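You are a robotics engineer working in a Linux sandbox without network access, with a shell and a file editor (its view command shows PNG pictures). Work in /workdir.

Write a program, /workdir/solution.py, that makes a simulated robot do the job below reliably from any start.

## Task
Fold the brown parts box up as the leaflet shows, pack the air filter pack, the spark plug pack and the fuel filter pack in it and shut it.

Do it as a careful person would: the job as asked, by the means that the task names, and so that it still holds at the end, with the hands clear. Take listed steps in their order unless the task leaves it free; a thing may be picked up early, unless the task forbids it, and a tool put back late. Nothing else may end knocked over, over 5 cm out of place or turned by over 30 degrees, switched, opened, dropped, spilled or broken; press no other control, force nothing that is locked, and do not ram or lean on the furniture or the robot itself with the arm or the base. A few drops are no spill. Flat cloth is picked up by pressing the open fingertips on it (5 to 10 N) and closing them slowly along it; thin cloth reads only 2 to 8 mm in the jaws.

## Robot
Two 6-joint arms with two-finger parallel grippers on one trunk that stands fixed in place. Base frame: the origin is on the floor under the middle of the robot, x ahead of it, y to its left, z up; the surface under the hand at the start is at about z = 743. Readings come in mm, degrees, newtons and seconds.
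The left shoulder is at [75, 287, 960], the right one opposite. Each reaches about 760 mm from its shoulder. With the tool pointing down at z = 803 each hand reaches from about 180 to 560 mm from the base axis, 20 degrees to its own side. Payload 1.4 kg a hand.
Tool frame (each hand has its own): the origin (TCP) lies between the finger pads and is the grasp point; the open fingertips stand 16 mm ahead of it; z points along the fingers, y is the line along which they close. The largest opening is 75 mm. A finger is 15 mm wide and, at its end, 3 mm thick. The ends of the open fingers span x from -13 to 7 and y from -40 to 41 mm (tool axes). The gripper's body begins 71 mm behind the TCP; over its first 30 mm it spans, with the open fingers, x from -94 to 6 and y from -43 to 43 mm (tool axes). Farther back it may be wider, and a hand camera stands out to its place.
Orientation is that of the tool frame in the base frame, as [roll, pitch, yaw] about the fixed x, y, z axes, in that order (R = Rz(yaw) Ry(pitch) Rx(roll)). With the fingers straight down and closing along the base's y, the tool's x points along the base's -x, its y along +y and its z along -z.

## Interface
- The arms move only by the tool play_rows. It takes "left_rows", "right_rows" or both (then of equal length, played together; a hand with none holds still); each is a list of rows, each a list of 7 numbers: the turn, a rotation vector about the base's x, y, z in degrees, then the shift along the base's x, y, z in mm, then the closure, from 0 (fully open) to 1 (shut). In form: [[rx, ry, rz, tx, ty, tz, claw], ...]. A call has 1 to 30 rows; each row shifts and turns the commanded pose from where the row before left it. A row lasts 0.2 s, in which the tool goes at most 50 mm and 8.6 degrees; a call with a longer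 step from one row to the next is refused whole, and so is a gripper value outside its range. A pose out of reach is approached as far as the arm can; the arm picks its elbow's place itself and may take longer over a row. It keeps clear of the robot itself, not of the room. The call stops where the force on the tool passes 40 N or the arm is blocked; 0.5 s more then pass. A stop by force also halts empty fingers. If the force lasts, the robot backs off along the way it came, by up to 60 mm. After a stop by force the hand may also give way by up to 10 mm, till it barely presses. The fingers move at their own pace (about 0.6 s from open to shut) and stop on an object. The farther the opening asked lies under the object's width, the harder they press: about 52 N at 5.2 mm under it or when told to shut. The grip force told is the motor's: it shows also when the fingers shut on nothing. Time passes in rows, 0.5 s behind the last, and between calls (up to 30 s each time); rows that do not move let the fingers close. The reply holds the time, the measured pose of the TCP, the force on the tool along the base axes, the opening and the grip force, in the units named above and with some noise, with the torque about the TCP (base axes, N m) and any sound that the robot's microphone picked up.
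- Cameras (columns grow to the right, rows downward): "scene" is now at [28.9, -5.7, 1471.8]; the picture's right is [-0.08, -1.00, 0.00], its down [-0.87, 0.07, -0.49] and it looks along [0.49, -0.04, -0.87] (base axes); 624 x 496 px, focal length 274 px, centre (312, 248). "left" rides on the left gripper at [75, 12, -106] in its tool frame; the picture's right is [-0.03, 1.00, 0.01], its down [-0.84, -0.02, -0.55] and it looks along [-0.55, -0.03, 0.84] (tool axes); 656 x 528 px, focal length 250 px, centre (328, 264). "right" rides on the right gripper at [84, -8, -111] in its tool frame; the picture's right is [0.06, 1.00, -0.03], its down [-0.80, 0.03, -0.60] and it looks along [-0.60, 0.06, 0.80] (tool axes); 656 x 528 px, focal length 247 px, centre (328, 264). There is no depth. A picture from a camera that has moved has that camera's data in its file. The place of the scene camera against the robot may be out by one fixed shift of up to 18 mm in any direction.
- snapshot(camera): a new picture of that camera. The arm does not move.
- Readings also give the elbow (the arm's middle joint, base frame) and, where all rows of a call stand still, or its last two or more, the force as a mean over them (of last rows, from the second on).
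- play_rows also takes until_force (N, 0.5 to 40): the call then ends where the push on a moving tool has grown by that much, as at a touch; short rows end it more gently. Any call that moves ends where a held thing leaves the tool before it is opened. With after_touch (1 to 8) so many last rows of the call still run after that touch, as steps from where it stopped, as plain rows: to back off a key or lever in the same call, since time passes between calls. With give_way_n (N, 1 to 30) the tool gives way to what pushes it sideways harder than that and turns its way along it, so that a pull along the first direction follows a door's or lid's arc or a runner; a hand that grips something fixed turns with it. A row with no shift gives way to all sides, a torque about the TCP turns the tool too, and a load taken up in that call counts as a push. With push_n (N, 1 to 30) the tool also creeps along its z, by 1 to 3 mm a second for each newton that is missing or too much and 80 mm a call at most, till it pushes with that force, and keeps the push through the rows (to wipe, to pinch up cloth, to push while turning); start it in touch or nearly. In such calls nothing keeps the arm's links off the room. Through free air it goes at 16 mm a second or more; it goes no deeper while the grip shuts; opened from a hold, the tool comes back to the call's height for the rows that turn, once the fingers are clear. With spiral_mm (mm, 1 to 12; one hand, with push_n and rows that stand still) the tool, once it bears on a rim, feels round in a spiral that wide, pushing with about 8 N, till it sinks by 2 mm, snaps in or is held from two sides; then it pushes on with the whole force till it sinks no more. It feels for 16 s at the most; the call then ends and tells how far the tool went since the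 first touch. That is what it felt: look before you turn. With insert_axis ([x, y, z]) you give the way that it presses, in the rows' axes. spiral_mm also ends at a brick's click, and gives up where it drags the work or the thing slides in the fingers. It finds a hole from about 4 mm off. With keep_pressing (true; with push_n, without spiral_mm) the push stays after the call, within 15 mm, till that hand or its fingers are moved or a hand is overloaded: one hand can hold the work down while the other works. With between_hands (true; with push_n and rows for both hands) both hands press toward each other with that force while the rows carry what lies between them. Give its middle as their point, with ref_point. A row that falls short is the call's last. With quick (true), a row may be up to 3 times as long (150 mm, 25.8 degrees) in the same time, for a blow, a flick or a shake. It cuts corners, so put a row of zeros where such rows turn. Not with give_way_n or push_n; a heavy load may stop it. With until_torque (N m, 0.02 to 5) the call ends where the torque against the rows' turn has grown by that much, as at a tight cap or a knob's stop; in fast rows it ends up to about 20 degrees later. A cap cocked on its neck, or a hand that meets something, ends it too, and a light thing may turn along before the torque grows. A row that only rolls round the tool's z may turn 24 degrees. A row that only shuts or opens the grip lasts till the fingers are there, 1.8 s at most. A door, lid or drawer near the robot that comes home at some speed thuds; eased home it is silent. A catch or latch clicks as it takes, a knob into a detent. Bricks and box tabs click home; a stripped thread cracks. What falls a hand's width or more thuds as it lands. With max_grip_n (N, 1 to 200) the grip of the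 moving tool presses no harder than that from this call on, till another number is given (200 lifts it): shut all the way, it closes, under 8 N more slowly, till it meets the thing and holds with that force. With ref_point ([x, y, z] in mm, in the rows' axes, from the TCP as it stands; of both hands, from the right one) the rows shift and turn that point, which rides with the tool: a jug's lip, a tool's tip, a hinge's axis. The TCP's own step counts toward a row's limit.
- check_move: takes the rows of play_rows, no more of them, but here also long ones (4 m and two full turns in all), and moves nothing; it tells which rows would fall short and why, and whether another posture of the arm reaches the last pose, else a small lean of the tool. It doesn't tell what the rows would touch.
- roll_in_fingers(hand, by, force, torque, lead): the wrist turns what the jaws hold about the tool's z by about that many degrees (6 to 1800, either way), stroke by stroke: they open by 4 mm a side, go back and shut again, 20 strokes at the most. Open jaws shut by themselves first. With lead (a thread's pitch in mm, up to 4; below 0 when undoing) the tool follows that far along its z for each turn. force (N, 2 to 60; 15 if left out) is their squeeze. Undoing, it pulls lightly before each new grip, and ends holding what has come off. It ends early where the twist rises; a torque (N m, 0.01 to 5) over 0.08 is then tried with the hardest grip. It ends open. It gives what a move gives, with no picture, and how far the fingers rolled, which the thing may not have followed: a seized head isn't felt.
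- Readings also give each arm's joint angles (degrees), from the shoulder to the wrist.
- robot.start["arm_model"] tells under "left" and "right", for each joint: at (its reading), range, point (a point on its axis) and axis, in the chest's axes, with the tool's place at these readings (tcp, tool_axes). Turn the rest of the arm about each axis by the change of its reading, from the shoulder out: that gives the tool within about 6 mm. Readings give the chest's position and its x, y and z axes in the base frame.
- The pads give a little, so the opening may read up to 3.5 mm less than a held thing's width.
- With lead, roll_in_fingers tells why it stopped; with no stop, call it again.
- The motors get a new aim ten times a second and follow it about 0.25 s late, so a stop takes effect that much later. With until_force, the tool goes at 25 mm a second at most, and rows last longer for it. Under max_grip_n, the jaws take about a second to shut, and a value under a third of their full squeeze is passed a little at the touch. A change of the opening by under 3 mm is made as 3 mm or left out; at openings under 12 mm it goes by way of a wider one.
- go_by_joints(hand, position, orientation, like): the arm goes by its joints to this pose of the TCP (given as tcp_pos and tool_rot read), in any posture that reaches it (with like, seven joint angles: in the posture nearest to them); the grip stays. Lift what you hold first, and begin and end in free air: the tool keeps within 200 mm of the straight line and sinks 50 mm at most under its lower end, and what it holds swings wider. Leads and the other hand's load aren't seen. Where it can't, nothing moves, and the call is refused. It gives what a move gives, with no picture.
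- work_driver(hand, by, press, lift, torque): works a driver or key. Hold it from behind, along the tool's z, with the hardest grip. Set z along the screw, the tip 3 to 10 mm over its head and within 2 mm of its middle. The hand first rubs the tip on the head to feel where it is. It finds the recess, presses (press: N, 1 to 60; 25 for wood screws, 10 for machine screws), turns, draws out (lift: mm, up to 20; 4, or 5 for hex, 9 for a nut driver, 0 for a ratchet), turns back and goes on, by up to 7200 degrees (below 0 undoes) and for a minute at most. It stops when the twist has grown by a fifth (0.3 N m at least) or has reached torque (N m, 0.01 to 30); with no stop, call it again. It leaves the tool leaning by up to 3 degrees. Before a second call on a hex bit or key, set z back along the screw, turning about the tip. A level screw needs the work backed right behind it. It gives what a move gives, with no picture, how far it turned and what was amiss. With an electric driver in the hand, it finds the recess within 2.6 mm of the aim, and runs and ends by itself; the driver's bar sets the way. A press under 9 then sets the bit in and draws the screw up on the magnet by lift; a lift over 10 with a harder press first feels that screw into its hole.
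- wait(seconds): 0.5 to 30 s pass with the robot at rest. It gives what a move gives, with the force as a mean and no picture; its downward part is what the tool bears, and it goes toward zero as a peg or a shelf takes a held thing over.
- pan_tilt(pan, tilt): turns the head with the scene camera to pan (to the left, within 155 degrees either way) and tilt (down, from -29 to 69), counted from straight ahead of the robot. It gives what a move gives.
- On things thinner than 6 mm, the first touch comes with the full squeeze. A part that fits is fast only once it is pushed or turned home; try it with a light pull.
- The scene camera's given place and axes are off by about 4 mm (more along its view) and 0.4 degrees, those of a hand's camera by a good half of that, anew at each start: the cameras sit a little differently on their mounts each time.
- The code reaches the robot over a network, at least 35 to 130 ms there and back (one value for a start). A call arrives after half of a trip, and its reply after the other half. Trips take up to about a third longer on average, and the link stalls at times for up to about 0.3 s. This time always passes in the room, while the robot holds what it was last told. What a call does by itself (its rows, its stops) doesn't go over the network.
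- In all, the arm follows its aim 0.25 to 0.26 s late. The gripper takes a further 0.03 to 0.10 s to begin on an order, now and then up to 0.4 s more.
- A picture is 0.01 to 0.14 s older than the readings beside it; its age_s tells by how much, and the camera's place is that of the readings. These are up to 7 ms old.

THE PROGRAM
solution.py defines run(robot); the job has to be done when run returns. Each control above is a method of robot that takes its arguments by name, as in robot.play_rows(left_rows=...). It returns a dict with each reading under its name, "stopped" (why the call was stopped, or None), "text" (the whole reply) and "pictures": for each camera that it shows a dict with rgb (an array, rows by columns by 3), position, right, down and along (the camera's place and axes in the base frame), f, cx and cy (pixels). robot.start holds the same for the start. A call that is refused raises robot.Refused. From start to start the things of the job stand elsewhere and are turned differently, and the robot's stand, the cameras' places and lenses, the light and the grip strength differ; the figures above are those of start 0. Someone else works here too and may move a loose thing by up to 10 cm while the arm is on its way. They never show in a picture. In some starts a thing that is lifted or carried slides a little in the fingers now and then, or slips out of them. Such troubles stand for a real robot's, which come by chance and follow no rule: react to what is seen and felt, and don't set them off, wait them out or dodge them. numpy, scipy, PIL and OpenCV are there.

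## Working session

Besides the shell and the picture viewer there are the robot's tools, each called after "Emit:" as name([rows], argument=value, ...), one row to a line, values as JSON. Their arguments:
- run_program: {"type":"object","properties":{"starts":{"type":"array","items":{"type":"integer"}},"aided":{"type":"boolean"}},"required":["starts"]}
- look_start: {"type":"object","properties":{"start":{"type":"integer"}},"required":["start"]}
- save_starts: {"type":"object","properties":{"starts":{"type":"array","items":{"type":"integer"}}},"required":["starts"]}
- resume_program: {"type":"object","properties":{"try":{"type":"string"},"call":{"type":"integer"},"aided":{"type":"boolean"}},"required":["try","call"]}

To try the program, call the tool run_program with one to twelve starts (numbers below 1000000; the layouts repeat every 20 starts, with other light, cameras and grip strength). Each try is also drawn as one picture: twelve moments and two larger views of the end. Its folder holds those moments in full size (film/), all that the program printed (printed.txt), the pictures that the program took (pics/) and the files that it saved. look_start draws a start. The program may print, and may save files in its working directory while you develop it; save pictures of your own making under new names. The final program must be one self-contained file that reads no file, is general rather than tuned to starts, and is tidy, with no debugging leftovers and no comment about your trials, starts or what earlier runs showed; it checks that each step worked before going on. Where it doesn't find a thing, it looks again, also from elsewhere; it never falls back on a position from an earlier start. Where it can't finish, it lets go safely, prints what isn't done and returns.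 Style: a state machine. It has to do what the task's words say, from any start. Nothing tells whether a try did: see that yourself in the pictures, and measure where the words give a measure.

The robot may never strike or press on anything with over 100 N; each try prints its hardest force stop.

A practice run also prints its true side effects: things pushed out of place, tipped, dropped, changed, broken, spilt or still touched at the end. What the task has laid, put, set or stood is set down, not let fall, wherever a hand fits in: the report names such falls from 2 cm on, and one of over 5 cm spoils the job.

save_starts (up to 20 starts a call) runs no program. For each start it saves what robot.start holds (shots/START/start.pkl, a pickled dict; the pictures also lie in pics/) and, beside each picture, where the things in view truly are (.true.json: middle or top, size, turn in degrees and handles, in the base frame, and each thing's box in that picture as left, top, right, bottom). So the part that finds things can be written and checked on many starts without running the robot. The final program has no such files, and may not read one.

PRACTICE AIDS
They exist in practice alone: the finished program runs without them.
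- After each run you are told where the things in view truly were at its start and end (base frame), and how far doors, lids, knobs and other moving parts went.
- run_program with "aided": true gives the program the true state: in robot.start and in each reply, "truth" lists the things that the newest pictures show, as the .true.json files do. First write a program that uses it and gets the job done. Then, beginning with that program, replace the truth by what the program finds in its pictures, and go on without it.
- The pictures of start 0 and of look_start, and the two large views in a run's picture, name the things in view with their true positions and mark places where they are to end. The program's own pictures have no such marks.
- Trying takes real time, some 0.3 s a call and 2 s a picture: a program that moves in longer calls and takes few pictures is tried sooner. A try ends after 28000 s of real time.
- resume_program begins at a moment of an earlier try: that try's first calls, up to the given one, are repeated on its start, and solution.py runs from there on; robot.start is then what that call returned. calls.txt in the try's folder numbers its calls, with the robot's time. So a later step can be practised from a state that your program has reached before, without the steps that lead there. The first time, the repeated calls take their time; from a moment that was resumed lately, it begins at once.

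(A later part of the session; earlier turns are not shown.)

```bash
cd /workdir && cat src/pack.py; cat src/kin.py
```

```text
# ---- Packing ----

PACK_GRIP = 12.0
CARRY = 85.0         # height of a carried pack's underside
SLOTS = {"air filter pack": -2.0, "spark plug pack": -57.0, "fuel filter pack": 56.0}


def grasp(pack, turn, pitch, roll):
    """Tool pose in the pack's frame; a positive pitch leans the hand toward its camera."""
    return tool_at([0, 0, pack.size[2] - 10 + abs(roll) / 5], rz(turn) @ DOWN @ ry(-pitch) @ rx(roll), np.array([0, 0, 8.0]))


def raised(T, height):
    return pose(UP * height) @ T


class Packer(Folder):
    """The moves with the packs."""

    def __init__(self, robot):
        super().__init__(robot)
        self.packs = {}
        self.load = None                 # the hand that holds a pack, and the pose in which it took it
        self.decoys = []                 # places where something only had a pack's colour

    def seek(self, names):
        """Finds packs with the head camera; it looks on until each shows clearly."""
        best = {}
        for view in self.look_around():
            for name in names:
                found = [pack for pack in find_packs(view, name, self.box[2, 3])
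                         if sum(n == name and gap(T, pack.T)[0] < 30 for n, T in self.decoys) < 2]
                if found and (name not in best or found[0].misfit < best[name].misfit):
                    best[name] = found[0]
                    note("seek", name, found[0].T[:2, 3], found[0].size, round(found[0].misfit, 1), len(found))
            if len(best) == len(names) and all(pack.misfit < 3.2 for pack in best.values()):
                break
        self.packs.update(best)
        self.park(*HANDS)
        if len(best) < len(names):
            raise Trouble(f"the {min(set(names) - set(best))} is not to be seen")

    def plan_grasp(self, pack, goals, boxed, hands=HANDS):
        """The easiest hand, grasp and goal with which a pack can be taken to one of the goals."""
        body = np.array([[x, y, -80] for x in (-100, 110) for y in (-50, 50)])

        def cost(choice):
            hand, how = choice
            crowded = np.clip(10 - self.bench.room(apply(pack.T @ grasp(pack, *how), body)), 0, 40).sum()
            return abs(how[1]) + 3 * abs(how[2]) + 0.4 * crowded + (self.arm[hand].side * pack.T[1, 3] < 0) * 15

        def fits(hand, T):
            return all(self.arm[hand].solve_anew(pose(d) @ T) is not None for d in ((-5, 0, 0), (5, 0, CARRY)))

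        choices = [(hand, (turn, pitch, roll)) for hand in hands for turn in (0, 180)
                   for pitch in range(-10 if boxed else -40, 31, 10) for roll in (0, -8, 8, -16, 16)]
        for hand, how in sorted(choices, key=cost):
            if gap(pack.T, pose(self.arm[hand].chain.point[0]))[0] < 740 and fits(hand, pack.T @ grasp(pack, *how)):
                for goal in (T @ pose(R=rz(turn)) for T in goals for turn in (0, 180)):
                    if fits(hand, goal @ grasp(pack, *how[:2], 0)):
                        return hand, how, goal
        return None

    def sight(self, hand, name, near):
        """The pack as this hand's camera sees it, turned like the given pose; None if it doesn't."""
        for pack in find_packs(self.look(hand), name, self.box[2, 3]):
            if gap(pack.T, near)[0] < 140:
                pack.T = pack.T @ pose(R=rz(180 * (gap(pack.T, near)[1] > 90)))
                note("sight", name, pack.T[:2, 3], np.array(gap(pack.T, near)), pack.size, round(pack.misfit, 1))
                return pack
        return None

    def reach(self, hand, T, height):
        """Comes down on a pose from above, making up for how far the hand trails; gives the height that is lacking."""
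        arm, lag = self.arm[hand], np.zeros(3)
        for _ in range(2):
            self.rig.move(hand, [Way(pose(lag) @ raised(T, height), step=15, rows=2, exact=False)])
            lag = np.clip(lag + 0.8 * (raised(T, height) - arm.true_pose())[:3, 3], -6, 6)
        self.rig.move(hand, [Way(pose(lag) @ T, step=7, exact=False)])
        return arm.true_pose()[2, 3] - T[2, 3]

    def pick(self, name, goals, boxed):
        """Takes a pack up; gives the hand, and the pose in which it is to set the pack down."""
        pack, hands = self.packs[name], HANDS
        for _ in range(4):
            plan = self.plan_grasp(pack, goals, boxed, hands)
            if plan is None:
                raise Trouble(f"the {name} lies out of reach")
            hand, how, goal = plan
            hands, expected, over = (hand,), pack.T, raised(pack.T @ grasp(pack, *how), CARRY)
            self.fly(hand, over, 0.0)
            self.rig.rest()
            pack = self.sight(hand, name, expected)
            if pack is None:
                self.decoys.append((name, expected))
                raise Trouble(f"the {name} is not where it was seen")
            if gap(pack.T, expected)[0] < 12 and gap(pack.T, expected)[1] < 10:
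                break
        note("pick", hand, how)
        arm, T = self.arm[hand], pack.T @ grasp(pack, *how)
        self.rig.grip(hand, max(0.0, 1 - (pack.size[1] + 24) / OPENING))
        if self.reach(hand, T, 26) > 7:
            raise Trouble(f"a finger has landed on the {name}")
        self.rig.move(hand, [Way(claw=1.0), Way(rows=9)], max_grip_n=PACK_GRIP)
        note("width", arm.width, pack.size[1])
        if abs(arm.width - pack.size[1] + 1) > 6:
            self.release(hand)
            raise Trouble(f"the {name} is not between the fingers")
        self.load = hand, T
        return hand, goal @ grasp(pack, *how[:2], 0)

    def release(self, hand):
        arm = self.arm[hand]
        self.load, self.rig.carrying = None, False
        self.rig.move(hand, [Way(claw=max(0.0, 1 - (arm.width + 9) / OPENING)), Way(rows=4)])
        self.rig.move(hand, [Way(raised(arm.goal(), 25), step=7, exact=False), Way(raised(arm.goal(), CARRY), exact=False)], max_grip_n=200)

    def move_pack(self, name, goals, boxed=False):
        """Carries a pack to the first of the goals that can be reached; gives the pack as the hand then sees it."""
        hand, T = self.pick(name, goals, boxed)
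        arm, width = self.arm[hand], self.arm[hand].width

        def check_hold():
            if arm.width < width - 6:
                self.load = None
                raise Trouble(f"the {name} has slipped out of the fingers")

        self.rig.carrying = True
        self.rig.move(hand, [Way(raised(arm.goal(), CARRY), step=15, exact=False)])
        check_hold()
        q = arm.solve_anew(raised(T, CARRY))
        if abs(q[0] - arm.q[0]) > 100:
            self.fly(hand, self.leaning(hand, pose([310, 310 * arm.side, T[2, 3] + CARRY], arm.chain.fk((q + arm.q) / 2)[:3, :3])))
        self.fly(hand, raised(T, CARRY))
        check_hold()
        lack = self.reach(hand, T, 58 if boxed else 20)
        note("lack", round(lack, 1), arm.width)
        check_hold()
        if lack > 19:
            raise Trouble(f"the {name} has come down on something")
        self.release(hand)
        self.rig.rest()
        return self.sight(hand, name, T @ pose(R=DOWN))

    def put_back(self):
        """Returns a pack that is still in the fingers to where it was taken."""
        (hand, T), self.load = self.load, None
        if self.arm[hand].width > 12:
            self.rise(hand, CARRY + 15)
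            self.fly(hand, raised(T, CARRY))
            self.reach(hand, T, 20)
        self.release(hand)

    def free_spots(self, name, busy, count=8):
        """Poses on the bare bench where a pack is out of the way and easy to take, the handiest first."""
        pack = self.packs[name]
        taken = busy | self.bench.cover([p.corners() for n, p in self.packs.items() if n != name], 24)
        outline = np.array([[x, y, 0] for x in (-0.5, -0.25, 0, 0.25, 0.5) for y in (-0.5, 0, 0.5)]) * pack.size
        spots = []
        for x, y, side, yaw in itertools.product(range(200, 661, 15), range(120, 601, 15), (-1, 1), (0, -45, 45, 90)):
            T = flat_pose([x, y * side, self.box[2, 3], yaw])
            P = apply(T, outline)
            depth, room = self.bench.depth(P).min(), self.bench.room(P).min()
            if depth > 10 and room > 15 and np.hypot(x - 60, y - 300) < 600 and not taken[self.bench.cell(P)].any():
                tight = max(0, 25 - depth) + max(0, 40 - room) / 2
                spots.append((10 * tight + np.hypot(x - 390, y - 380) + 0.3 * gap(T, pack.T)[0] + abs(yaw) / 3, side, T))
        spots.sort(key=lambda spot: spot[0])
        return [T for side in np.sign(pack.T[1, 3]) * np.array([1, -1]) for T in [T for _, s, T in spots if s == side][:count]]

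    def work_zone(self, *frames):
        """The cells that the card passes on its way through the frames, and those that the hands need round the last."""
        hands = apply(frames[-1], [[x, y, 0] for x in (-190, 190) for y in (-255, 385)])
        return self.bench.cover([shape for B in frames for shape in blank_shapes(B)], 14) | self.bench.cover([hands])

    def is_boxed(self, name, pack):
        """Whether a pack lies low in the tray, clear of the wings, the flap and the other packs' places."""
        corners = apply(inv(self.box), pack.corners())
        return bool((np.abs(corners - [0, 3, 0]) < (86, 70, 40)).all()) and abs(corners[:, 0].mean() - SLOTS[name]) < 12

    def box_pack(self, name):
        """Lays a pack lengthwise in its third of the tray, by way of a better place if it lies awkwardly."""
        slot = pose(apply(self.box, [SLOTS[name], 0, 1]), self.box[:3, :3] @ rz(90) @ self.flip)

        def handy(T):
            pack = copy.copy(self.packs[name])
            pack.T = T
            return self.plan_grasp(pack, [slot], True) is not None

        if not handy(self.packs[name].T):
            on_lid = [pose(self.box[:3, :3] @ [x - SLOTS[name], 200, 0]) @ slot for x in (0, -45)]
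            spots = self.free_spots(name, self.work_zone(self.box), 40)[::5] + on_lid
            self.move_pack(name, [T for T in spots if gap(T, self.packs[name].T)[0] > 20 and handy(T)])
            self.seek([name])
        pack = self.move_pack(name, [slot], True)
        if pack is None or not self.is_boxed(name, pack):
            raise Trouble(f"the {name} is not seen to lie in its place in the box")
import copy
import itertools
import re
from collections import Counter
from functools import partial

import numpy as np
import cv2
from scipy.spatial.transform import Rotation as Rot

DOWN = np.diag([-1.0, 1.0, -1.0])
JOINTS = [0, 1, 3, 4, 5, 6]


def rot(vec_deg):
    return cv2.Rodrigues(np.radians(np.asarray(vec_deg, float)))[0]


def rotvec(R):
    return Rot.from_matrix(R).as_rotvec(degrees=True)


def rx(a):
    return rot([a, 0, 0])


def ry(a):
    return rot([0, a, 0])


def rz(a):
    return rot([0, 0, a])


def pose(p=(0, 0, 0), R=None):
    T = np.eye(4)
    T[:3, 3] = p
    if R is not None:
        T[:3, :3] = R
    return T


def inv(T):
    return pose(-T[:3, :3].T @ T[:3, 3], T[:3, :3].T)


def apply(T, P):
    return np.asarray(P, float) @ T[:3, :3].T + T[:3, 3]


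def unit(v):
    v = np.asarray(v, float)
    return v / np.linalg.norm(v)


def turn_about(point, axis, deg):
    R = rot(np.asarray(axis, float) * deg)
    return pose(point - R @ point, R)


class Chain:
    """Kinematics of one arm, in the base frame."""

    def __init__(self, model, chest):
        self.at = np.array(model["at"], float)[JOINTS]
        self.range = np.array(model["range"], float)[JOINTS]
        self.point = apply(chest, np.array(model["point"], float)[JOINTS])
        self.axis = np.array([unit(chest[:3, :3] @ np.array(model["axis"][j])) for j in JOINTS])
        u, _, vt = np.linalg.svd(np.array(model["tool_axes"], float).T)
        self.home = chest @ pose(model["tcp"], u @ vt)

    def frames(self, q):
        """Tool pose, and each joint's point and axis."""
        T = np.eye(4)
        points, axes = np.zeros((6, 3)), np.zeros((6, 3))
        for j in range(6):
            points[j], axes[j] = apply(T, self.point[j]), T[:3, :3] @ self.axis[j]
            T = T @ turn_about(self.point[j], self.axis[j], q[j] - self.at[j])
        return T @ self.home, points, axes

    def fk(self, q):
        return self.frames(q)[0]

    def jacobian(self, q):
        T, points, axes = self.frames(q)
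        return T, np.vstack([np.cross(axes, T[:3, 3] - points).T * np.pi / 180, axes.T])

    def ik(self, goal, q, rounds=40):
        """Joint angles nearest to q for the goal, and what is missed (mm)."""
        q = np.array(q, float)
        weight = np.array([1, 1, 1, 3, 3, 3.0])
        for _ in range(rounds):
            T, J = self.jacobian(q)
            e = np.r_[goal[:3, 3] - T[:3, 3], rotvec(goal[:3, :3] @ T[:3, :3].T)] * weight
            if np.linalg.norm(e) < 0.03:
                break
            J = J * weight[:, None]
            dq = np.linalg.solve(J.T @ J + 0.02 * np.eye(6), J.T @ e)
            q = q + dq * min(1.0, 25.0 / max(np.abs(dq).max(), 1e-9))
        return q, float(np.linalg.norm(e))

    def margin(self, q):
        return float(np.minimum(q - self.range[:, 0], self.range[:, 1] - q).min())
```

```bash
cd /workdir && sed -n 1,150p src/fold.py; sed -n 306,369p src/fold.py
```

```text
# ---- Folding ----

FRONT_WALL = np.array([0, -78.0, 28.0])
PIN = 27.0           # force with which a finger pins the card
PRIED = 10.0         # angle from which a fingertip fits under a panel


def sign_of(name):
    return {"+": 1, "-": -1}.get(name[-1], 0)


def lid_lifting(a):
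    return Stance(hand_frame(0, (0, -38)), (0, -1, 0), np.interp(a, (10, 50, 90), (197, 190, 172)), 0.0)


def lid_closing(a):
    return Stance(hand_frame(0, (0, -36)), (0, -1, 0), min(116, 53 / np.sin(np.radians(max(a, 1)))), np.interp(a, (5, 25), (0, OPENING)))


class Folder(Workplace):
    """The folding moves."""

    def pry(self, name, hand, along, tilt=36.0):
        """Gives a flat panel its first set: one finger pins its parent while the other lifts its edge, briskly, before that creeps off."""
        crease, arm = Crease(name, self.angles, along), self.arm[hand]
        spot = crease.origin + crease.out * (panel_length(name) / 2 + 34.5 - OPENING) + UP * THICK / 2

        def R(a):
            return hand_frame(0, crease.out[:2] * a) @ DOWN @ upright

        def pin(a, width, down, lift, **more):
            way = self.way(spot, R(a), open_finger(R(0), -crease.out, width), -UP * down, **more)
            way.also = (self.flip @ open_finger(R(0), crease.out, width), self.box[:3, :3] @ crease.tangent(a) * lift)
            return way

        for lean in range(0, 19, 3):
            upright = self.across(hand, 0, lean) if sign_of(name) else hand_frame(0, (lean, 0))
            if arm.solve_anew(pose([6, 0, 0]) @ pin(-2.5, OPENING, 0, 0).T) is not None:
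                break
        finger = open_finger(R(0), -crease.out)
        self.hover(hand, spot, R(0), finger, claw=0.0)
        self.sight_box(hand)
        for rows, outer, grip in ((5, 6, 20), (5, 6, 20), (3, 10, 24), (5, 10, 20), (2, 10, 24), (5, 6, 20)):
            self.rig.move(hand, [self.way(spot + UP * 9, R(-2.5), finger), pin(-2.5, OPENING, 0, 0, rows=3)])
            self.rig.move(hand, [pin(-2.5, OPENING, PIN - 2 - outer, -4 - outer, rows=3)])
            self.rig.move(hand, [pin(-2.5, OPENING - 10, PIN + 6 - outer, -outer, claw=0.4, rows=n) for n in (1, 6)], max_grip_n=grip)
            note("pry", lean, arm.width, end="")
            steps = [pin(a, arm.width - a ** 2 / 200, PIN, min(a, 5.0), exact=False) for a in np.linspace(0, tilt, rows + 1)]
            self.rig.play({hand: [self.rig.track(hand, [step])[-1] for step in steps]}, quick=rows < 5)
            note("", arm.width, end="")
            self.rig.move(hand, [pin(tilt - 4, OPENING, PIN - 5, 2, claw=0.0, exact=False), pin(5, OPENING, 10, 0, exact=False), pin(5, OPENING, 0, 0),
                                 self.way(spot + UP * 40, R(0), finger, exact=False), Way(rows=1)], max_grip_n=200)
            self.sight_panel(hand, name)
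            note(" saw", round(self.angles[name]), end=" ")
            note.truth(self, hand)
            if self.angles[name] >= PRIED:
                return self.rise(hand)
        raise Trouble(f"the edge of the panel {name} does not stay up")

    def on_arc(self, crease, stance, angle, force=0.0, behind=5.0, wider=0.0, **more):
        s = stance(angle)
        push = crease.tangent(angle - behind) * force - crease.radial(angle - behind) * s.press
        return self.way(crease.point(angle, s.radius + wider) + UP * s.lift, s.R, s.finger, push, 1 - s.width / OPENING, **more)

    def crank(self, hand, crease, stance, stop, force=1.5, most=16.0, stride=16.0):
        """Pushes a panel round its crease, with as much force as it asks for; gives the finger's angle and the force, none if it slipped off."""
        angle, wider = crease.polar(self.tip(hand, stance(0).finger))[0], 0.0
        for _ in range(36):
            aim = min(angle + stride, stop + 4)
            s = stance(aim)
            self.rig.move(hand, [self.on_arc(crease, stance, aim, force, max(5.0, 0.6 * (aim - angle)), wider, rows=2)])
            angle, radius = crease.polar(self.tip(hand, s.finger))
            wider = float(np.clip(wider + 0.6 * (s.radius - 2 - radius), 0, 14 * (s.press == 0)))
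            note("%.0f/%.0f/%.0f" % (angle, force, radius - s.radius), end="")
            if angle > aim + 35:
                return angle, 0.0
            if angle > stop - 2 or force >= most:
                break
            force = float(np.clip(force + np.clip(0.15 * (aim - angle - 3), -1.5, 2.0), 0.0, most))
        note()
        return angle, force

    def overfold(self, name, hand, along, stop, most):
        """Folds a pried panel over its parent and lets it spring back."""
        crease, length, s = Crease(name, self.angles, along), panel_length(name), sign_of(name)

        def stance(a):
            radius, press = length - 11 * np.sin(np.radians(np.clip(a + 10, 0, 90))), np.interp(a, (25, 60), (3, 0))
            if s == 0:
                return Stance(hand_frame(0, (0, -np.interp(a, (60, 150), (36, 20)))), -crease.out, radius, 0.0, press)
            scoop = 22 if name == "wing-" else 10
            R = self.across(hand, -s * np.interp(a, (0, 30, 55, 100), (10, scoop, scoop, 7)), np.interp(a, (40, 120), (18, 28)))
            return Stance(R, crease.out, radius - ("wing" in name) * np.interp(a, (110, 150), (0, 5)), OPENING, press)

        outset, edge = stance(0), crease.point(0, length * np.cos(np.radians(self.angles[name])))
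        self.hover(hand, edge + crease.out * 14, outset.R, outset.finger, 1 - outset.width / OPENING)
        self.sight_panel(hand, name)
        self.rig.move(hand, [self.way(edge + crease.out * 14 + UP * 6, outset.R, outset.finger, exact=False),
                             self.way(edge + crease.out * 8, outset.R, outset.finger, rows=2, exact=False),
                             self.way(edge, outset.R, outset.finger, -crease.out * 3, rows=3, exact=False)])
        angle, force = self.crank(hand, crease, stance, stop, 2.0, most)
        note.truth(self, hand)
        self.rig.move(hand, [self.on_arc(crease, stance, a, min(force, 6) * max(0, a - 80) / 100) for a in np.arange(angle - 8, 85 if "wing" in name else 60, -10)])
        self.rise(hand)
        if force < 1:
            self.angles[name] = 6.0
            raise Trouble(f"the finger has missed the panel {name}")
        self.angles[name] = set_of(min(angle + 10, 176))
        if angle < stop - 18:
            self.angles[name] = min(self.angles[name], 45.0)
            raise Trouble(f"the panel {name} has stuck at {angle:.0f} degrees")

    def fold_side(self, name):
        s = sign_of(name)
        hand, holder = (self.fore, self.aft)[::s]
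        self.park(hand)
        self.hold(holder, (-45 * s, 40 * s), self.across(holder, 15 if s > 0 else -8, 35), PIN)
        self.overfold(name, hand, -55 * s, 158.0 if s > 0 else 148.0, 16.0)
        self.angles.update({"fear" + name[-1]: -12.0, "bear" + name[-1]: -12.0})
        self.spread(name, hand, 112)
        self.park(hand)
        self.let_go(holder)

    def spread(self, side, hand, reach):
        """Leans a side outward a little, so that its ears swing clear of the floor."""
        s, y = sign_of(side), 55 * self.end(hand)
        R = self.across(hand, 10 * s, 26)
        self.hover(hand, np.array([68 * s, y, 38]), R, claw=1.0)
        self.rig.move(hand, [self.way((x * s, y, z), R, step=10, rows=2) for x, z in ((68, 38), (reach, 150 - reach), (reach, 150 - reach), (88, 40), (88, 70))])
        self.angles[side] = 73.0

    def fold_ear(self, name, hand, stop):
        """Leads an ear round by its lower edge, far enough that it stays square to its side, and stands that side up."""
        s, e, side = sign_of(name), self.end(hand), "side" + name[-1]
        crease = Crease(name, {side: 90}, s * (96.5 + 11))

        def stance(a):
            R = self.across(hand, -s * np.interp(a, (50, 120), (9, 0)), 26)
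            return Stance(R, (s, 0, 0), np.interp(a, (20, 90, 160), (48, 35, 40)), lift=np.interp(a, (10, 80, 150), (0, 8, 3)))

        outset = stance(0)
        self.hover(hand, crease.point(-70, outset.radius), outset.R, outset.finger, claw=0.0, height=65)
        self.sight_box(hand, loose=(side, name))
        self.rig.move(hand, [self.on_arc(crease, stance, a, step=20, exact=False) for a in (-70, -55, -40)])
        angle, _ = self.crank(hand, crease, stance, stop, 1.0, 6.0)
        note.truth(self, hand)
        self.angles[name] = set_of(angle + 10)
        R = self.across(hand, 3 * s, 26)
            self.rig.move(hand, [self.way(p, R, step=8, rows=2) for p in (inside, (reach * s, 235, 38), (reach * s, 235, 38), inside, inside + UP * 40)] + [Way(rows=1)])
        self.rise(hand)

    def lift_lid(self):
        """Gives the back wall its first set by lifting the lid at its flap."""
        hand, back = self.aft, Crease("back", {})
        grasp = Crease("flap", {}).point(self.angles["flap"], 24, 0)

        def carried(a, lean=None, **more):
            return self.way(back.point(a, 206.5, 0), hand_frame(0, (0, min(a, 12) if lean is None else lean)), np.array([0, 0, 24.0]), **more)

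        self.hover(hand, grasp, hand_frame(), claw=0.25)
        self.rig.move(hand, [self.way((*grasp[:2], 8), hand_frame()), carried(0, claw=1.0, rows=4), Way(rows=9)], max_grip_n=15)
        note("flap", self.arm[hand].width)
        self.rig.move(hand, [carried(a) for a in range(4, 53, 4)])
        held = self.arm[hand].width > 1
        note("flap", self.arm[hand].width)
        note.truth(self, self.fore)
        self.rig.move(hand, [carried(a) for a in range(46, 19, -6)] + [carried(18, 0), carried(18, 0, claw=0.6, rows=3)])
        self.rig.move(hand, [self.way((0, 255, 155), hand_frame())], max_grip_n=200)
        if not held:
            raise Trouble("the flap has slipped out of the fingers")
        self.angles["back"] = 18.0

    def raise_back(self):
        """Folds the back wall up with a finger under the lid, and leaves that finger there."""
        hand, back, lid, R = self.aft, Crease("back", {}), Crease("lid", {"back": 90}), lid_lifting(0).R
        self.fly(hand, self.leaning(hand, self.way((0, 330, 150), R).T), 1.0)
        self.rig.move(hand, [self.way((0, 310, 8), R, exact=False), self.on_arc(back, lid_lifting, 2, rows=3)])
        self.crank(hand, back, lid_lifting, 95, 0.5, 5.0, 6.0)
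        self.crank(hand, lid, lid_closing, max(24, self.angles["lid"] + 10), 1.5, 6.0, 7.0)
        note.truth(self, self.fore)
        self.rig.move(hand, [self.on_arc(back, lid_lifting, a) for a in (90, 80, 70, 60)])
        self.angles.update(back=52.0, lid=max(12.0, self.angles["lid"]))

    def swing_lid(self):
        """Swings the lid over; the front hand then takes it between its fingers and tucks the flap in."""
        hand, guide = self.aft, self.fore
        back, lid = Crease("back", {}), Crease("lid", {"back": 90})
        slope = hand_frame(0, (0, 45))

        def fork(a, radius, width, lean):
            R = hand_frame(0, (0, lean))
            return lid.point(a, radius), R, open_finger(R, (0, 1, 0), width), 1 - width / OPENING

        self.rig.move(guide, [self.way((0, -100, 75), slope, claw=1.0), self.way((0, -95, 46), slope), self.way((0, -85.5, 45), slope, rows=2)])
        self.rig.move(hand, [self.on_arc(back, lid_lifting, a, 0.5) for a in range(65, 100, 5)]
                      + [self.on_arc(lid, lid_closing, a, 1.5) for a in range(18, 63, 4)])
        note.truth(self, guide)
        p, R, finger, claw = fork(44, 140, OPENING, 12)
        self.rig.move(guide, [self.way((0, -125, 55), slope), self.way((0, -130, 175), R), self.way(p + UP * 15, R, finger, claw=claw, rows=3)])
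        lag = self.steer(guide, [fork(a, 140, OPENING, 8) for a in (56, 64, 67, 67)])
        self.rig.move(hand, [self.way((0, 85, 38), lid_closing(0).R, claw=1.0, rows=6)])
        lag = self.steer(guide, [fork(66, 141, 48, 8), fork(66, 130, 46, 12), fork(66, 118, 44, 18)] + [fork(65, r, 44, 20) for r in (109, 103, 103)], lag)
        note("lag", lag)
        note.truth(self, guide)
        lag = self.steer(guide, [fork(a, 103, 44, 20) for a in (70, 74, 77, 78)], lag)
        note("lag", lag)
        note.truth(self, guide)
        self.steer(guide, [fork(79, 109, 60, 16), fork(79, 113, OPENING, 10)], lag * UP)
        note.truth(self, guide)
        self.let_go(hand)
        self.let_go(guide)
        self.angles.update(back=87, lid=84, flap=90)
```

```bash
cd /workdir && cat src/main.py; cat src/arm.py
```

```text
# ---- The job, as a state machine ----

STATES = {"survey": "finding the box and the packs", "clear": "making room", "place": "laying the box ready",
          "sides": "folding the sides up", "ears": "folding the ears in", "front": "rolling the front wall over",
          "lock": "locking its tabs", "pack": "packing", "wings": "folding the wings and the flap",
          "back": "folding the back wall up", "shut": "shutting the lid", "press": "pressing the lid home"}
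MOST_FAILURES = 5
MOST_VISITS = 14


class Job(Packer):
    """Each state does what is left of one step, checks it and names the next state."""

    def __init__(self, robot):
        super().__init__(robot)
        self.goal = None
        self.packed = []
        self.visits = Counter()

    def unfolded(self, *names):
        return [name for name in names if self.angles[name] < (50 if name[:4] in ("side", "flap") else 70)]

    def astray(self):
        return gap(self.box @ pose([0, 40, 0]), self.goal @ pose([0, 40, 0]))

    def survey(self):
        self.bench = None
        self.calibrate(self.find_box(), self.before_robot(*WORK_POSES[0]), FAR_STANDS)
        self.seek(PACKS)
        self.bench = Bench(next(self.look_around()), self.box, self.packs.values())
        self.goal = self.choose_work_pose()
        note("goal", self.goal[:2, 3], np.degrees(self.goal[1, 0]))
        return "clear"

    def clear(self):
        zone = self.work_zone(*[self.on_the_way(self.goal, t) for t in np.linspace(0.1, 1, 10)])
        for name, pack in self.packs.items():
            if name not in self.packed and (zone & self.bench.cover([pack.corners(-5)])).any():
                self.move_pack(name, self.free_spots(name, zone | self.bench.cover(blank_shapes(self.box), 14)))
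                self.seek(self.loose_packs())
                return "clear"
        return "place"

    def place(self):
        view = self.find_box()
        shift, turn = self.astray()
        note("off", round(shift), round(turn))
        if shift > 6 + self.visits["place"] or turn > 2.2 + self.visits["place"] / 4:
            self.slide(self.goal, min(11 + 2 * self.visits["place"], 22))
            return "place"
        if not any(self.angles.values()):
            self.calibrate(view, self.box, NEAR_STANDS)
        return "sides"

    def sides(self):
        for name in self.unfolded("side+", "side-"):
            if self.angles[name] < PRIED:
                self.pry(name, self.fore, -35 - 15 * sign_of(name))
        for name in self.unfolded("side+", "side-"):
            self.fold_side(name)
        return "sides" if self.unfolded("side+", "side-") else "ears"

    def ears(self):
        for hand, ear, stop in ((self.aft, "bear", 162.0), (self.fore, "fear", 154.0)):
            names, holder = self.unfolded(ear + "-", ear + "+"), self.other(hand)
            if names:
                if hand == self.fore and self.angles["inner"] < PRIED:
                    self.pry("inner", hand, -25, 39.0)
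                self.park(hand)
                self.hold(holder, (0, 70 * self.end(holder)), self.across(holder, 5, 32), 22.0)
                for name in names:
                    self.fold_ear(name, hand, stop)
                self.park(hand)
                self.let_go(holder)
                return "ears"
        return "front" if self.unfolded("front") else "lock"

    def hold_floor(self):
        self.park(self.fore)
        self.hold(self.aft, (0, 40), self.across(self.aft, 5, 38), 24.0)

    def front(self):
        if self.angles["front"] + self.angles["rim"] + self.angles["inner"] < PRIED:
            self.pry("inner", self.fore, -25, 34.0)
        self.hold_floor()
        self.rig.clicks = 0
        if self.angles["rim"] < 25:
            self.raise_front()
            self.crease_rim()
        self.roll_front()
        self.latch_front()
        self.withdraw(self.aft)
        return "lock"

    def lock(self):
        rim, R = np.array([0, -76.5, 55.0]), self.across(self.fore)
        self.hover(self.fore, rim, R, claw=1.0)
        self.sight_box(self.fore, 7.0)
        self.confirm(self.fore, "front")
        if self.press_down(self.fore, rim, R, 28.0) < 30:
            raise Trouble("the finger has not met the top of the front wall")
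        if self.rig.clicks < 2 and self.visits["lock"] < 3:
            self.hold_floor()
            self.clamp()
            self.latch_front()
            self.withdraw(self.aft)
            return "lock"
        self.rise(self.fore)
        self.confirm(self.fore, "front")
        return "pack"

    def loose_packs(self):
        return [name for name in PACKS if name not in self.packed]

    def pack(self):
        for name in self.loose_packs():
            self.seek([name])
            if not self.is_boxed(name, self.packs[name]):
                self.box_pack(name)
            self.packed.append(name)
        return "wings"

    def wings(self):
        self.park(*HANDS)
        names = self.unfolded("wing+", "wing-", "flap")
        for name in names:
            if self.angles[name] < PRIED:
                self.pry(name, self.aft, 235 * abs(sign_of(name)), 32.0)
        for name in names:
            self.fold_lid_panel(name)
        return "wings" if names else "back"

    def back(self):
        self.clamp()
        if self.angles["back"] < 10:
            self.lift_lid()
        self.raise_back()
        self.unclamp()
        self.confirm(self.fore, "back")
        return "shut"

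    def shut(self):
        self.swing_lid()
        self.judge_lid()
        return "press" if self.angles["back"] + self.angles["lid"] > 155 else "back"

    def press(self):
        top = np.array([0, -58.0, 54.0])
        if self.inspect() < 162:
            raise Trouble("the flap is not tucked in")
        self.hover(self.fore, top, hand_frame(), claw=1.0, height=60)
        self.sight_box(self.fore)
        self.press_down(self.fore, top, hand_frame(), 3.0 + 2 * self.visits["press"])
        if self.inspect() < 175:
            raise Trouble("the lid does not stay down")
        return "done"

    def judge_lid(self):
        """Reads from the head camera how the back wall and the lid stand."""
        self.park(*HANDS, safe=230)
        view = next(self.look_around())
        self.angles.update(self.judge(view, {"back": (*range(0, 80, 8), 88), "lid": range(0, 91, 10)}))
        if self.locate(view, 10.0) < 0.35:
            raise Trouble("the box is not where it was")

    def inspect(self):
        """Measures from behind the box how far round the nearly shut lid has come; level is 180 degrees."""
        self.park(self.fore)
        self.hover(self.aft, np.array([0, 70, 165.0]), self.across(self.aft, 0, 30), claw=0.0, height=0)
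        self.rig.rest()
        self.sight_box(self.aft, 10.0, ["lid"], [{"back": 87.0, "lid": lid} for lid in (68.0, 80.0, 91.0)])
        self.park(self.aft)
        return self.angles["back"] + self.angles["lid"]

    # Trouble

    def stand_clear(self):
        """Sets down what is carried, lets go and takes both hands clear, as far as that goes."""
        holder_last = sorted(HANDS, key=lambda hand: -self.arm[hand].push[2])
        for step in ([self.put_back] if self.load else []) + [partial(self.withdraw, hand) for hand in holder_last]:
            try:
                step()
            except (Trouble, self.rig.robot.Refused) as trouble:
                print(f"While letting go: {trouble}")
        self.rig.carrying = False

    def take_stock(self, state):
        """Looks at how things stand after a failure; gives the state from which to go on."""
        if state == "survey":
            return state
        if state in ("back", "shut", "press"):
            self.judge_lid()
            return "press" if self.angles["back"] + self.angles["lid"] > 155 else "back"
        if state in ("front", "lock"):
            self.angles["front"] = 45.0
        view = self.find_box()
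        if state in ("front", "lock"):
            self.angles.update(self.judge(view, {"front": range(0, 91, 15), "rim": (0, 50, 90)[self.angles["rim"] > 25:], "inner": (10, 50, 90)}))
            state = "front" if self.unfolded("front") else "lock"
        shift, turn = self.astray()
        if state in ("clear", "place") or (shift > 35 or turn > 7 or abs(self.box[0, 3] - 394) > 18) and not self.packed:
            self.seek(PACKS)
            self.visits["place"] = 0
            return "clear"
        return state


def run(robot):
    job, state, failures, failed = Job(robot), "survey", Counter(), False
    while state != "done":
        if failures[state] >= MOST_FAILURES or job.visits[state] >= MOST_VISITS:
            job.stand_clear()
            print("Not done:", ", ".join(list(STATES.values())[list(STATES).index(state):]) + ".")
            return
        try:
            if failed:
                state, failed = job.take_stock(state), False
            job.visits[state] += 1
            state = getattr(job, state)()
        except (Trouble, robot.Refused) as trouble:
            print(f"Trouble in {STATES[state]}: {trouble}")
            failures[state] += 1
            failed = True
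            job.stand_clear()
    print("The box is folded, packed and shut.")


# ---- Arms ----

HANDS = ("left", "right")
TIP = np.array([4.0, 0.0, 16.0])     # end of the shut fingers, tool frame
OPENING = 75.0
UP = np.array([0.0, 0.0, 1.0])
LEVEL = np.array([1.0, 1.0, 0.0])
HAND_CORNERS = np.array([[0, 86, -80], [0, -86, -80], [110, 0, -106], [100, 30, -135], [100, -30, -135], [-110, 0, -80]], float)
TRUNK = (152.0, 410.0, 922.0)        # the robot's body reaches this far ahead, sideways and up
PLAY = 0.14
SAG = 1.5
STIFFNESS = np.array([80.0, 75.0, 80.0, 13.0, 10.0, 10.0])


class Trouble(Exception):
    """A step cannot be carried out."""


def first(results):
    return next((r for r in results if r is not None), None)


def between(A, B, t):
    return pose(A[:3, 3] + (B[:3, 3] - A[:3, 3]) * t, rot(rotvec(B[:3, :3] @ A[:3, :3].T) * t) @ A[:3, :3])


def gap(A, B):
    return np.linalg.norm(B[:3, 3] - A[:3, 3]), np.linalg.norm(rotvec(B[:3, :3] @ A[:3, :3].T))


def tool_at(point, R, local=TIP):
    """Tool pose with orientation R that puts a point of the tool at the given place."""
    return pose(np.asarray(point, float) - R @ local, R)


def near_trunk(T):
    return (np.abs(apply(T, HAND_CORNERS)) < TRUNK).all(1).any()


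class Way:
    """A way point: true tool pose, closure, and the force that the fingertips are to exert there."""

    def __init__(self, T=None, claw=None, push=None, at=TIP, step=None, rows=1, exact=True):
        self.T, self.claw, self.push, self.at, self.step, self.rows = T, claw, push, at, step, rows
        self.exact = exact               # if not, what lies out of reach on the way there is left out
        self.also = None                 # a second point and its force


class Arm:
    """One arm: its readings, its commanded pose and the calibration that links them to the truth."""

    def __init__(self, name, start):
        self.name = name
        self.side = 1 if name == "left" else -1
        chest = pose(start["chest position"], np.array(start["chest axes"]).T)
        self.chain = Chain(start["arm_model"][name], chest)
        self.base_offset = np.zeros(6)   # true joint angles less their readings, over all postures
        self.offset = np.zeros(6)        # and in the present one
        self.mount = np.zeros(6)         # the camera's shift and turn on its bracket
        self.claw = 0.0
        self.swing = 0.0                 # way the first joint last turned, for its play
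        self.q_read = None
        self.read(start)
        self.sync(np.zeros(6))
        self.doubt = 0.0

    def read(self, reply):
        n = self.name
        q = np.array(reply[n + "_joint angles"], float)[JOINTS]
        if self.q_read is not None:
            self.swing = float(np.clip(self.swing + (q[0] - self.q_read[0]) / PLAY, -1, 1))
        self.q_read = q
        R = Rot.from_euler("xyz", reply[n + "_tool_rot"], degrees=True).as_matrix()
        self.as_read = pose(reply[n + "_tcp_pos"], R)
        self.force = np.array(reply.get(n + "_mean force", reply[n + "_contact_force"]), float)
        self.width = float(reply[n + "_grip_width"])

    def sync(self, push):
        """Reckons the commanded pose from the readings, after a call that fell short."""
        self.q, self.push, self.doubt = self.q_read.copy(), push, 1.0
        self.aim = self.chain.fk(self.q + self.wind_up(self.q, push))

    def trim(self, slack=np.inf):
        """In free air, draws a commanded pose that is in doubt toward the measured one; True if it was off by more than the slack."""
        off = gap(self.aim, self.as_read)[0] > slack
        share = 1.0 if off else self.doubt
        self.aim, self.doubt = between(self.aim, pose(UP * SAG) @ self.as_read, share), share / (1 + share)
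        return off

    def wind_up(self, q, push):
        """How far to command the soft joints past q so that the fingertips push with this force."""
        if not np.any(push):
            return np.zeros(6)
        T, points, axes = self.chain.frames(q)
        torque = (np.cross(axes, T[:3, 3] - points) @ push[:3] + axes @ push[3:]) / 1000
        return np.degrees(torque / STIFFNESS)

    def state(self):
        _, points, axes = self.chain.frames(self.q_read)
        return points, axes, self.as_read.copy(), self.swing

    def true_pose(self, state=None, offset=None):
        points, axes, T, swing = state or self.state()
        dq = (self.offset if offset is None else offset) - np.array([PLAY * swing, 0, 0, 0, 0, 0])
        for j in range(5, -1, -1):
            T = turn_about(points[j], axes[j], dq[j]) @ T
        return T

    def goal(self):
        """Where the tool truly is if it has reached its command."""
        return self.chain.fk(self.q + self.offset)

    def solve(self, T, q=None):
        """Commanded joint angles for a true pose, or None if out of reach."""
        q, miss = self.chain.ik(T, (self.q if q is None else q) + self.offset)
        q = q - self.offset
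        return q if miss < 0.5 and self.chain.margin(q) > 0.5 and q[2] > 8 and not near_trunk(T) else None

    def leans(self, T, local, most):
        """The pose, and then the same leaned more and more about a point of the tool, the way that eases the reach."""
        point = apply(T, local)
        toward = (self.chain.point[0] - point) * LEVEL
        axis = unit(np.cross(UP, toward)) if np.linalg.norm(toward) > 370 else np.array([0.0, 1.0, 0.0])
        return (turn_about(point, axis, angle) @ T for angle in np.arange(0, most + 1, 2.0))

    def solve_anew(self, T):
        """The same, from the usual elbow-up posture."""
        shoulder = self.chain.point[0]
        wrist = apply(T, [-44, 0, -190]) - shoulder
        heading = np.degrees(np.arctan2(wrist[1], wrist[0]))
        turn = heading * np.sign(self.chain.axis[0][2])
        for roll in (0, 80, -80):
            q = self.solve(T, np.array([turn, 45, 85, 50, 90, roll], float))
            if q is not None:
                return q
        return None


class Rig:
    """The robot, moved in calibrated coordinates."""

    def __init__(self, robot):
        self.robot = robot
        self.arm = {h: Arm(h, robot.start) for h in HANDS}
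        self.clicks = 0
        self.stopped = None
        self.carrying = False            # a card that gives way between the jaws is not a lost load

    def take(self, reply):
        for arm in self.arm.values():
            arm.read(reply)
        self.stopped = reply["stopped"]
        self.clicks += sum(line.count("click") for line in reply["text"].splitlines() if line.startswith("heard"))
        return reply

    def play(self, tracks, **options):
        """Plays lists of (joint angles, closure, push), one entry a row. False if the robot stopped short."""
        done, count = 0, max(map(len, tracks.values()))
        while done < count:
            rows, entry = {h: [] for h in tracks}, []
            while done < count:
                states = {h: track[min(done, len(track) - 1)] for h, track in tracks.items()}
                ends = {h: self.arm[h].chain.fk(q + self.arm[h].wind_up(q, push)) for h, (q, _, push) in states.items()}
                shift, turn = np.max([gap(self.arm[h].aim, T) for h, T in ends.items()], 0)
                pieces = int(max(shift / 48, turn / 8.3) / (3 if options.get("quick") else 1)) + 1
                if len(entry) + pieces > 30:
                    break
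                for h, T in ends.items():
                    arm = self.arm[h]
                    arm.q, arm.claw, arm.push = states[h]
                    step = np.r_[rotvec(T[:3, :3] @ arm.aim[:3, :3].T), T[:3, 3] - arm.aim[:3, 3]] / pieces
                    rows[h] += [[*step.tolist(), float(np.clip(arm.claw, 0, 1))]] * pieces
                    arm.aim = T
                done += 1
                entry += [done] * pieces
            reply = self.take(self.robot.play_rows(**{h + "_rows": r for h, r in rows.items()}, **options))
            if self.stopped or "out of reach" in reply["text"]:
                for h in {*tracks, *re.findall(r"stopped in row \d+ \((left|right)", reply["text"])}:
                    self.arm[h].sync(self.arm[h].push * (not self.stopped))
                slipped = re.search(r"row (\d+).*held thing left", reply["text"])
                if self.carrying or not slipped:
                    return False
                done = entry[min(int(slipped.group(1)), len(entry)) - 1]
                done -= done == count and len(entry) > 1
        return True

    def track(self, hand, points, step=30.0, turn=6.0):
        """Rows through way points, in straight pieces."""
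        arm = self.arm[hand]
        T, q, c, F = arm.goal(), arm.q, arm.claw, arm.push
        out = []
        for w in points:
            goal = T if w.T is None else w.T
            c1 = c if w.claw is None else w.claw
            F1 = np.zeros(6) if w.push is None else np.r_[w.push, np.cross(goal[:3, :3] @ w.at, w.push)]
            if w.also:
                F1 = F1 + np.r_[w.also[1], np.cross(goal[:3, :3] @ w.also[0], w.also[1])]
            shift, angle = gap(T, goal)
            n = max(int(max(shift / (w.step or step), angle / turn, np.linalg.norm((F1 - F)[:3]) / 5) - 1e-6) + 1, w.rows)
            for k in range(1, n + 1):
                reached = first(arm.solve(P, q) for P in arm.leans(between(T, goal, k / n), w.at, 8 if w.exact else 20))
                if reached is None and w.exact and shift + angle > 0.1:
                    raise Trouble(f"the {hand} hand cannot reach {np.round(goal[:3, 3])}")
                q = q if reached is None else reached
                out.append((q, c + (c1 - c) * k / n, F + (F1 - F) * k / n))
            T, c, F = goal, c1, F1
        return out

    def move(self, hand, points, step=30.0, turn=6.0, **options):
        return self.play({hand: self.track(hand, points, step, turn)}, **options)

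    def joint_track(self, hand, q_goal, claw=None):
        """Rows that turn the joints evenly, bowed out as far as it takes to pass the robot's body."""
        arm = self.arm[hand]
        middle = (arm.q + q_goal) / 2

        def curve(n):
            return [arm.q + (q_goal - arm.q) * t + 4 * t * (1 - t) * bow for t in np.linspace(0, 1, n + 1)]

        for out in range(0, 81, 20):
            bow = arm.chain.ik(pose([out, 0, out / 2]) @ arm.chain.fk(middle), middle)[0] - middle
            if not any(near_trunk(arm.chain.fk(q + arm.offset)) for q in curve(14)[1:-1]):
                break
        n = 1
        while True:
            Ts = [arm.chain.fk(q) for q in curve(n)]
            worst = max(max(d / 40, a / 7.5) for d, a in map(gap, Ts, Ts[1:]))
            if worst <= 1:
                return [(q, arm.claw if claw is None else claw, np.zeros(6)) for q in curve(n)[1:]]
            n = max(n + 1, int(n * worst))

    def grip(self, hand, claw, **options):
        return self.play({hand: [(self.arm[hand].q, claw, self.arm[hand].push)] * 2}, **options)

    def rest(self, seconds=0.5):
        self.take(self.robot.wait(seconds=seconds))

    def look(self, camera):
        picture = self.robot.snapshot(camera=camera)["pictures"][camera]
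        return View(picture, self.arm.get(camera))
```

```bash
cd /workdir && grep -n -E "stopped|reach" runs/087_start93/printed.txt | cut -c1-400 | head -20; sed -n '468,476p' runs/087_start93/calls.txt | cut -c1-300; grep -n -E "stopped" runs/087_start92/printed.txt | cut -c1-300 | head; grep -h -c "robot's body" runs/08[1-7]*/printed.txt | tr '\n' ' '; cat tmp/lib.py tmp/st.py; cat src/dev.py
```

```text
125:   # 350 stopped in row 5 (right hand): the force on the tool passed its limit at 40 N (the readings are from after the stop); the commanded pose is now the measured one
144:   # 389 stopped in row 9 (right hand): the held thing left the tool; the commanded pose is now the measured one
155:   # 407 left hand out of reach, approached as far as the arm can: row 2 (row 2: the arm would meet the other arm; short by 19.0 mm and 0.0 degrees)
182:   # 471 right hand out of reach, approached as far as the arm can: row 1 (row 1: the arm would meet the robot's body; short by 5.0 mm and 1.0 degrees)
193:   # 487 right hand out of reach, approached as far as the arm can: row 1 (row 1: the arm would meet the robot's body; short by 4.0 mm and 1.0 degrees)
202:   # 503 right hand out of reach, approached as far as the arm can: row 2 (row 2: the arm would meet the robot's body; short by 6.0 mm and 2.0 degrees)
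468 634.2 s play_rows
469 635.6 s play_rows
470 636.5 s play_rows
471 637.3 s play_rows
472 639.1 s play_rows
473 640.8 s play_rows
474 642.0 s play_rows
475 645.2 s play_rows
476 645.2 s snapshot
98: pry 0 64.2   # 203 stopped in row 6 (right hand): the force on the tool passed its limit at 40 N (the readings are from after the stop); the commanded pose is now the measured one
101: pry 0 60.0   # 210 stopped in row 5 (right hand): the force on the tool passed its limit at 40 N (the readings are from after the stop); the commanded pose is now the measured one
0 0 1 0 0 0 0 0 0 0 0 0 0 0 0 0 0 0 0 0 0 0 0 0 0 0 0 0 0 0 0 0 0 0 0 0 0 3 0 0 import sys; sys.path.insert(0,'/workdir/tmp')
from u import *
for _n in ('kin','model','arm','view','find'): exec(compile(open(f'/workdir/src/{_n}.py').read(),_n,'exec'))
np.set_printoptions(suppress=True,linewidth=200,precision=2)
import glob
def note(*a,**k): pass
def views(run):
    d=glob.glob(f'/workdir/runs/{run}*')[0]; V=pickle.load(open(d+'/views.pkl','rb')); fs=sorted(glob.glob(d+'/pics/*.png'),key=lambda f:int(f.split('/')[-1].split('_')[0])); fs=fs[-len(V):]
    st=start(7); arms={h:Arm(h,st) for h in HANDS}
    tint=None
    for r,f in zip(V,fs):
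        assert r['cam'] in f
        v=View.__new__(View); v.rgb=cv2.imread(f)[...,::-1].copy(); v.log=np.log(v.rgb.astype(np.float32)+6); v.f=r['f']; v.centre=r['centre']; v.arm=arms.get(r['cam']); v.name=r['cam']
        v.camera=lambda *a,C=r['C']:C; v.gripper=cv2.imdecode(r['gripper'],0); v.slope=v.bench=None; v.r=r
        for h,(T,w,q) in r['hands'].items():
            if h!=v.name: a=arms[h]; a.width=w; a.q_read=q; a.as_read=T; v.hide(a)
        if tint is None and r['n']>=7 and v.arm is None: tint=bench_tint(v,inv(v.camera())@r['box']@stacked_poses(r['angles']))
        v.tint=r.get('tint',USUAL_TINT if tint is None else tint)
        yield v
def align(v,box,angles):
    x=np.zeros(6); S=stacked_poses(angles); T=inv(v.camera())@box
    f=lambda x:T@small_pose(x)@S
    for reach in (10,5,3) if v.arm else (4,3,3):
        m,n=match_edges(v,f(x),reach); x,e=gauss_newton(lambda x:misses(v,f(x),m),x,0,np.array([3,3,1.5,.3,.3,1]),max(.6,reach/5))
    return box@small_pose(x),x,(abs(e)<1.2).sum()/max(n,40)
def overlay(v,box,angles,size=(400,320)):
    P=inv(v.camera())@box@stacked_poses(angles); Q=place(P,EDGE_OWNER,EDGE); uv=v.pixels(Q[in_sight(P,Q)]); m=v.rgb[...,::-1]
    if v.arm is None: c=v.project(apply(box,[0,60,0])).astype(int); o=c-[110,88]; k=size[0]/220; m=m[o[1]:o[1]+176,o[0]:o[0]+220]
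    else: o=0; k=size[0]/656
    m=cv2.resize(m,size,interpolation=cv2.INTER_CUBIC); m=cv2.convertScaleAbs(m,alpha=min(2,235/np.percentile(m,97)))
    for p in (uv-o+.5)*k-.5:
        if 0<=p[0]<size[0]-1 and 0<=p[1]<size[1]-1: m[int(round(p[1])),int(round(p[0]))]=(255,255,0)
    return m if v.arm is None else m[::-1,::-1]
def sheet(ims,cols=3):
    ims=list(ims)
    while len(ims)%cols: ims.append(ims[0]*0)
    cv2.imwrite('/workdir/tmp/a.png',np.vstack([np.hstack(ims[i:i+cols]) for i in range(0,len(ims),cols)]))
# load a saved job state offline: from st import *; job=load('055_start6','clear')
import sys,glob,zlib,io,pickle; sys.path.insert(0,'/workdir/tmp')
from u import *
__name0=__name__
for _n in ('kin','model','arm','view','find','work','fold','pack','main','dev'): exec(compile(open(f'/workdir/src/{_n}.py').read(),_n,'exec'))
def load(run,tag,k=0):
    f=sorted(glob.glob(f'/workdir/runs/{run}*/state_{tag}_*.pkl'),key=lambda f:int(f[:-4].split('_')[-1]))[k]
    u=_U(io.BytesIO(zlib.decompress(open(f,'rb').read()))); u.robot=None
    job=Job.__new__(Job); job.__dict__.update(u.load()); return job
def benchmap(v,be):
    cells=np.stack(np.mgrid[:300,:500],-1)*3+be.ORIGIN
    m=sample(v.rgb[...,::-1].astype(np.float32),v.project(np.dstack([cells,np.full((300,500),be.z)])),0.0); m=np.clip(m*200/np.percentile(m,95),0,255).astype(np.uint8)
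    m[np.abs(be.rooms)<2.5]=(255,0,255); m[np.abs(be.depths)<2]=(255,255,0); return m[::-1,::-1]

import pickle, base64, zlib, io, traceback, sys, copy
np.set_printoptions(suppress=True, linewidth=200, precision=1)
SHORT = {'left side': 'side-', 'right side': 'side+', 'left front ear': 'fear-', 'right front ear': 'fear+', 'left back ear': 'bear-', 'right back ear': 'bear+', 'front wall': 'front', 'wall top': 'rim', 'inner wall': 'inner', 'back wall': 'back', 'lid': 'lid', 'lid flap': 'flap', 'left lid wing': 'wing-', 'right lid wing': 'wing+'}
class Proxy:
    def __init__(s, robot, n=0):
        s._r = robot; s.n = n; s.start = robot.start; s.Refused = robot.Refused; s.truth = {}; s.t = 0
        s._note(robot.start)
    def _note(s, r):
        for t in r.get('truth', []) or []:
            s.truth[t['name'].replace('brown parts box ', '')] = t
        s.t = r.get('t', s.t)
        known = ('t:', 'stops so far', 'chest', 'head', 'taken') + tuple(h + k for h in ('left_', 'right_') for k in ('tcp_pos', 'tool_rot', 'contact_force', 'wrist_torque', 'grip_', 'joint a', 'elbow', 'mean force')) + ('left joints allow', 'right joints allow')
        for line in r.get('text', '').splitlines():
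            if not line.startswith(known): print('   #', s.n, line[:200])
    def __getattr__(s, k):
        f = getattr(s._r, k)
        def g(**kw):
            r = f(**kw); s.n += 1; s._note(r); return r
        return g
class _P(pickle.Pickler):
    def persistent_id(s, o):
        if isinstance(o, Proxy): return 'robot'
        if isinstance(o, type) and o.__name__ in globals() and globals()[o.__name__] is o and o.__module__ == Proxy.__module__: return 'c:' + o.__name__
class _U(pickle.Unpickler):
    def persistent_load(s, i): return s.robot if i == 'robot' else globals()[i[2:]]
def save_state(job, tag):
    f = io.BytesIO(); _P(f).dump(job.__dict__)
    open('state_%s_%d.pkl' % (tag, job.rig.robot.n), 'wb').write(zlib.compress(f.getvalue()))
    open('views.pkl', 'wb').write(pickle.dumps(VIEWS))
def load_state(robot):
    u = _U(io.BytesIO(zlib.decompress(base64.b64decode(RESUME[1])))); u.robot = Proxy(robot, RESUME[0])
    job = Job(u.robot) if 'arm_model' in robot.start else Job.__new__(Job); job.__dict__.update(u.load())
    return job
LAST = {}; VIEWS = []; STOP = None
def true_angles(job):
    swap = {'+': '-', '-': '+'} if job.flip[1, 1] < 0 else {}
    return {SHORT[k][:-1] + swap.get(SHORT[k][-1], SHORT[k][-1]): t['now'] for k, t in job.rig.robot.truth.items() if k in SHORT}
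def note(*a, end='\n'):
    print(' ' if end else '', *a, end=end)
def _truth(job, *cams, tag=''):
    r = job.rig.robot
    if not r.truth: return
    for c in cams or ('scene',): job.look(c); VIEWS[-1]['tag'] = tag
    b = r.truth.get('brown parts box', {})
    print('T', tag, 'n%d' % r.n, *['%.0f' % v for v in (*b['centre'], b['yaw'], b['tilt'])] if b else '', 'd', (job.box[:3, 3] - b['centre']).round() if b else '',
          ' '.join('%s=%.0f' % (k, v) for k, v in true_angles(job).items() if abs(v - LAST.get(k, 0)) > 1.9 and LAST.update({k: v}) is None))
    for k in PACKS:
        t = r.truth.get(k)
        if t and np.abs(np.array(t['centre']) - LAST.get(k, 0)).max() > 2: LAST[k] = t['centre']; print('T  ', k[:5], t['centre'], t['yaw'], t['tilt'], t['size'])
note.truth = _truth
_look = Workplace.look
def _logged_look(job, camera):
    v = _look(job, camera); r = job.rig.robot
    VIEWS.append(dict(n=r.n, cam=camera, C=v.camera(), tint=v.tint, f=v.f, centre=v.centre, gripper=cv2.imencode('.png', v.gripper)[1], box=job.box.copy(), angles=dict(job.angles), true=true_angles(job), tag='',
                      truth=copy.deepcopy({k: r.truth[k] for k in ('brown parts box', *PACKS) if k in r.truth}), hands={h: (a.true_pose(), a.width, a.q_read.copy()) for h, a in job.arm.items()}))
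    return v
Workplace.look = _logged_look
def _after(name):
    f = getattr(Job, name)
    def g(job, *a, **k):
        out = f(job, *a, **k)
        hand = next((x for x in a if isinstance(x, str) and x in HANDS), None)
        _truth(job, 'scene', tag=name + (':' + a[0] if a and isinstance(a[0], str) else ''))
        return out
    setattr(Job, name, g)
for _n in ('fold_side', 'fold_ear', 'crease_rim', 'latch_front', 'press_down', 'fold_lid_panel', 'raise_back', 'swing_lid', 'inspect'): _after(_n)
def run(robot):
    job, state = (load_state(robot), RESUME[2]) if RESUME else (Job(Proxy(robot)), 'survey')
    failures, failed = Counter(), False
    if not hasattr(job, 'tint'): job.tint = USUAL_TINT
    try:
        while state not in (None, 'done', STOP) and failures[state] < MAXF and job.visits[state] < 8:
            try:
                if failed: state, failed = job.take_stock(state), False
                print('== ', state, 'call', job.rig.robot.n, 't', job.rig.robot.t); job.visits[state] += 1
                state = getattr(job, state)()
                _truth(job, tag='end'); save_state(job, state)
            except (Trouble, robot.Refused) as e:
                print('!! Trouble', state, job.rig.robot.n, e, *[f.name for f in traceback.extract_tb(e.__traceback__)][2:]); failures[state] += 1; failed = True
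                job.stand_clear(); _truth(job, tag='clear'); save_state(job, 'trouble')
    except Exception: traceback.print_exc(file=sys.stdout); save_state(job, 'error')
    print('FINAL', state, ' '.join('%s=%.0f' % kv for kv in true_angles(job).items()))
    print(' ' * 3000)
```

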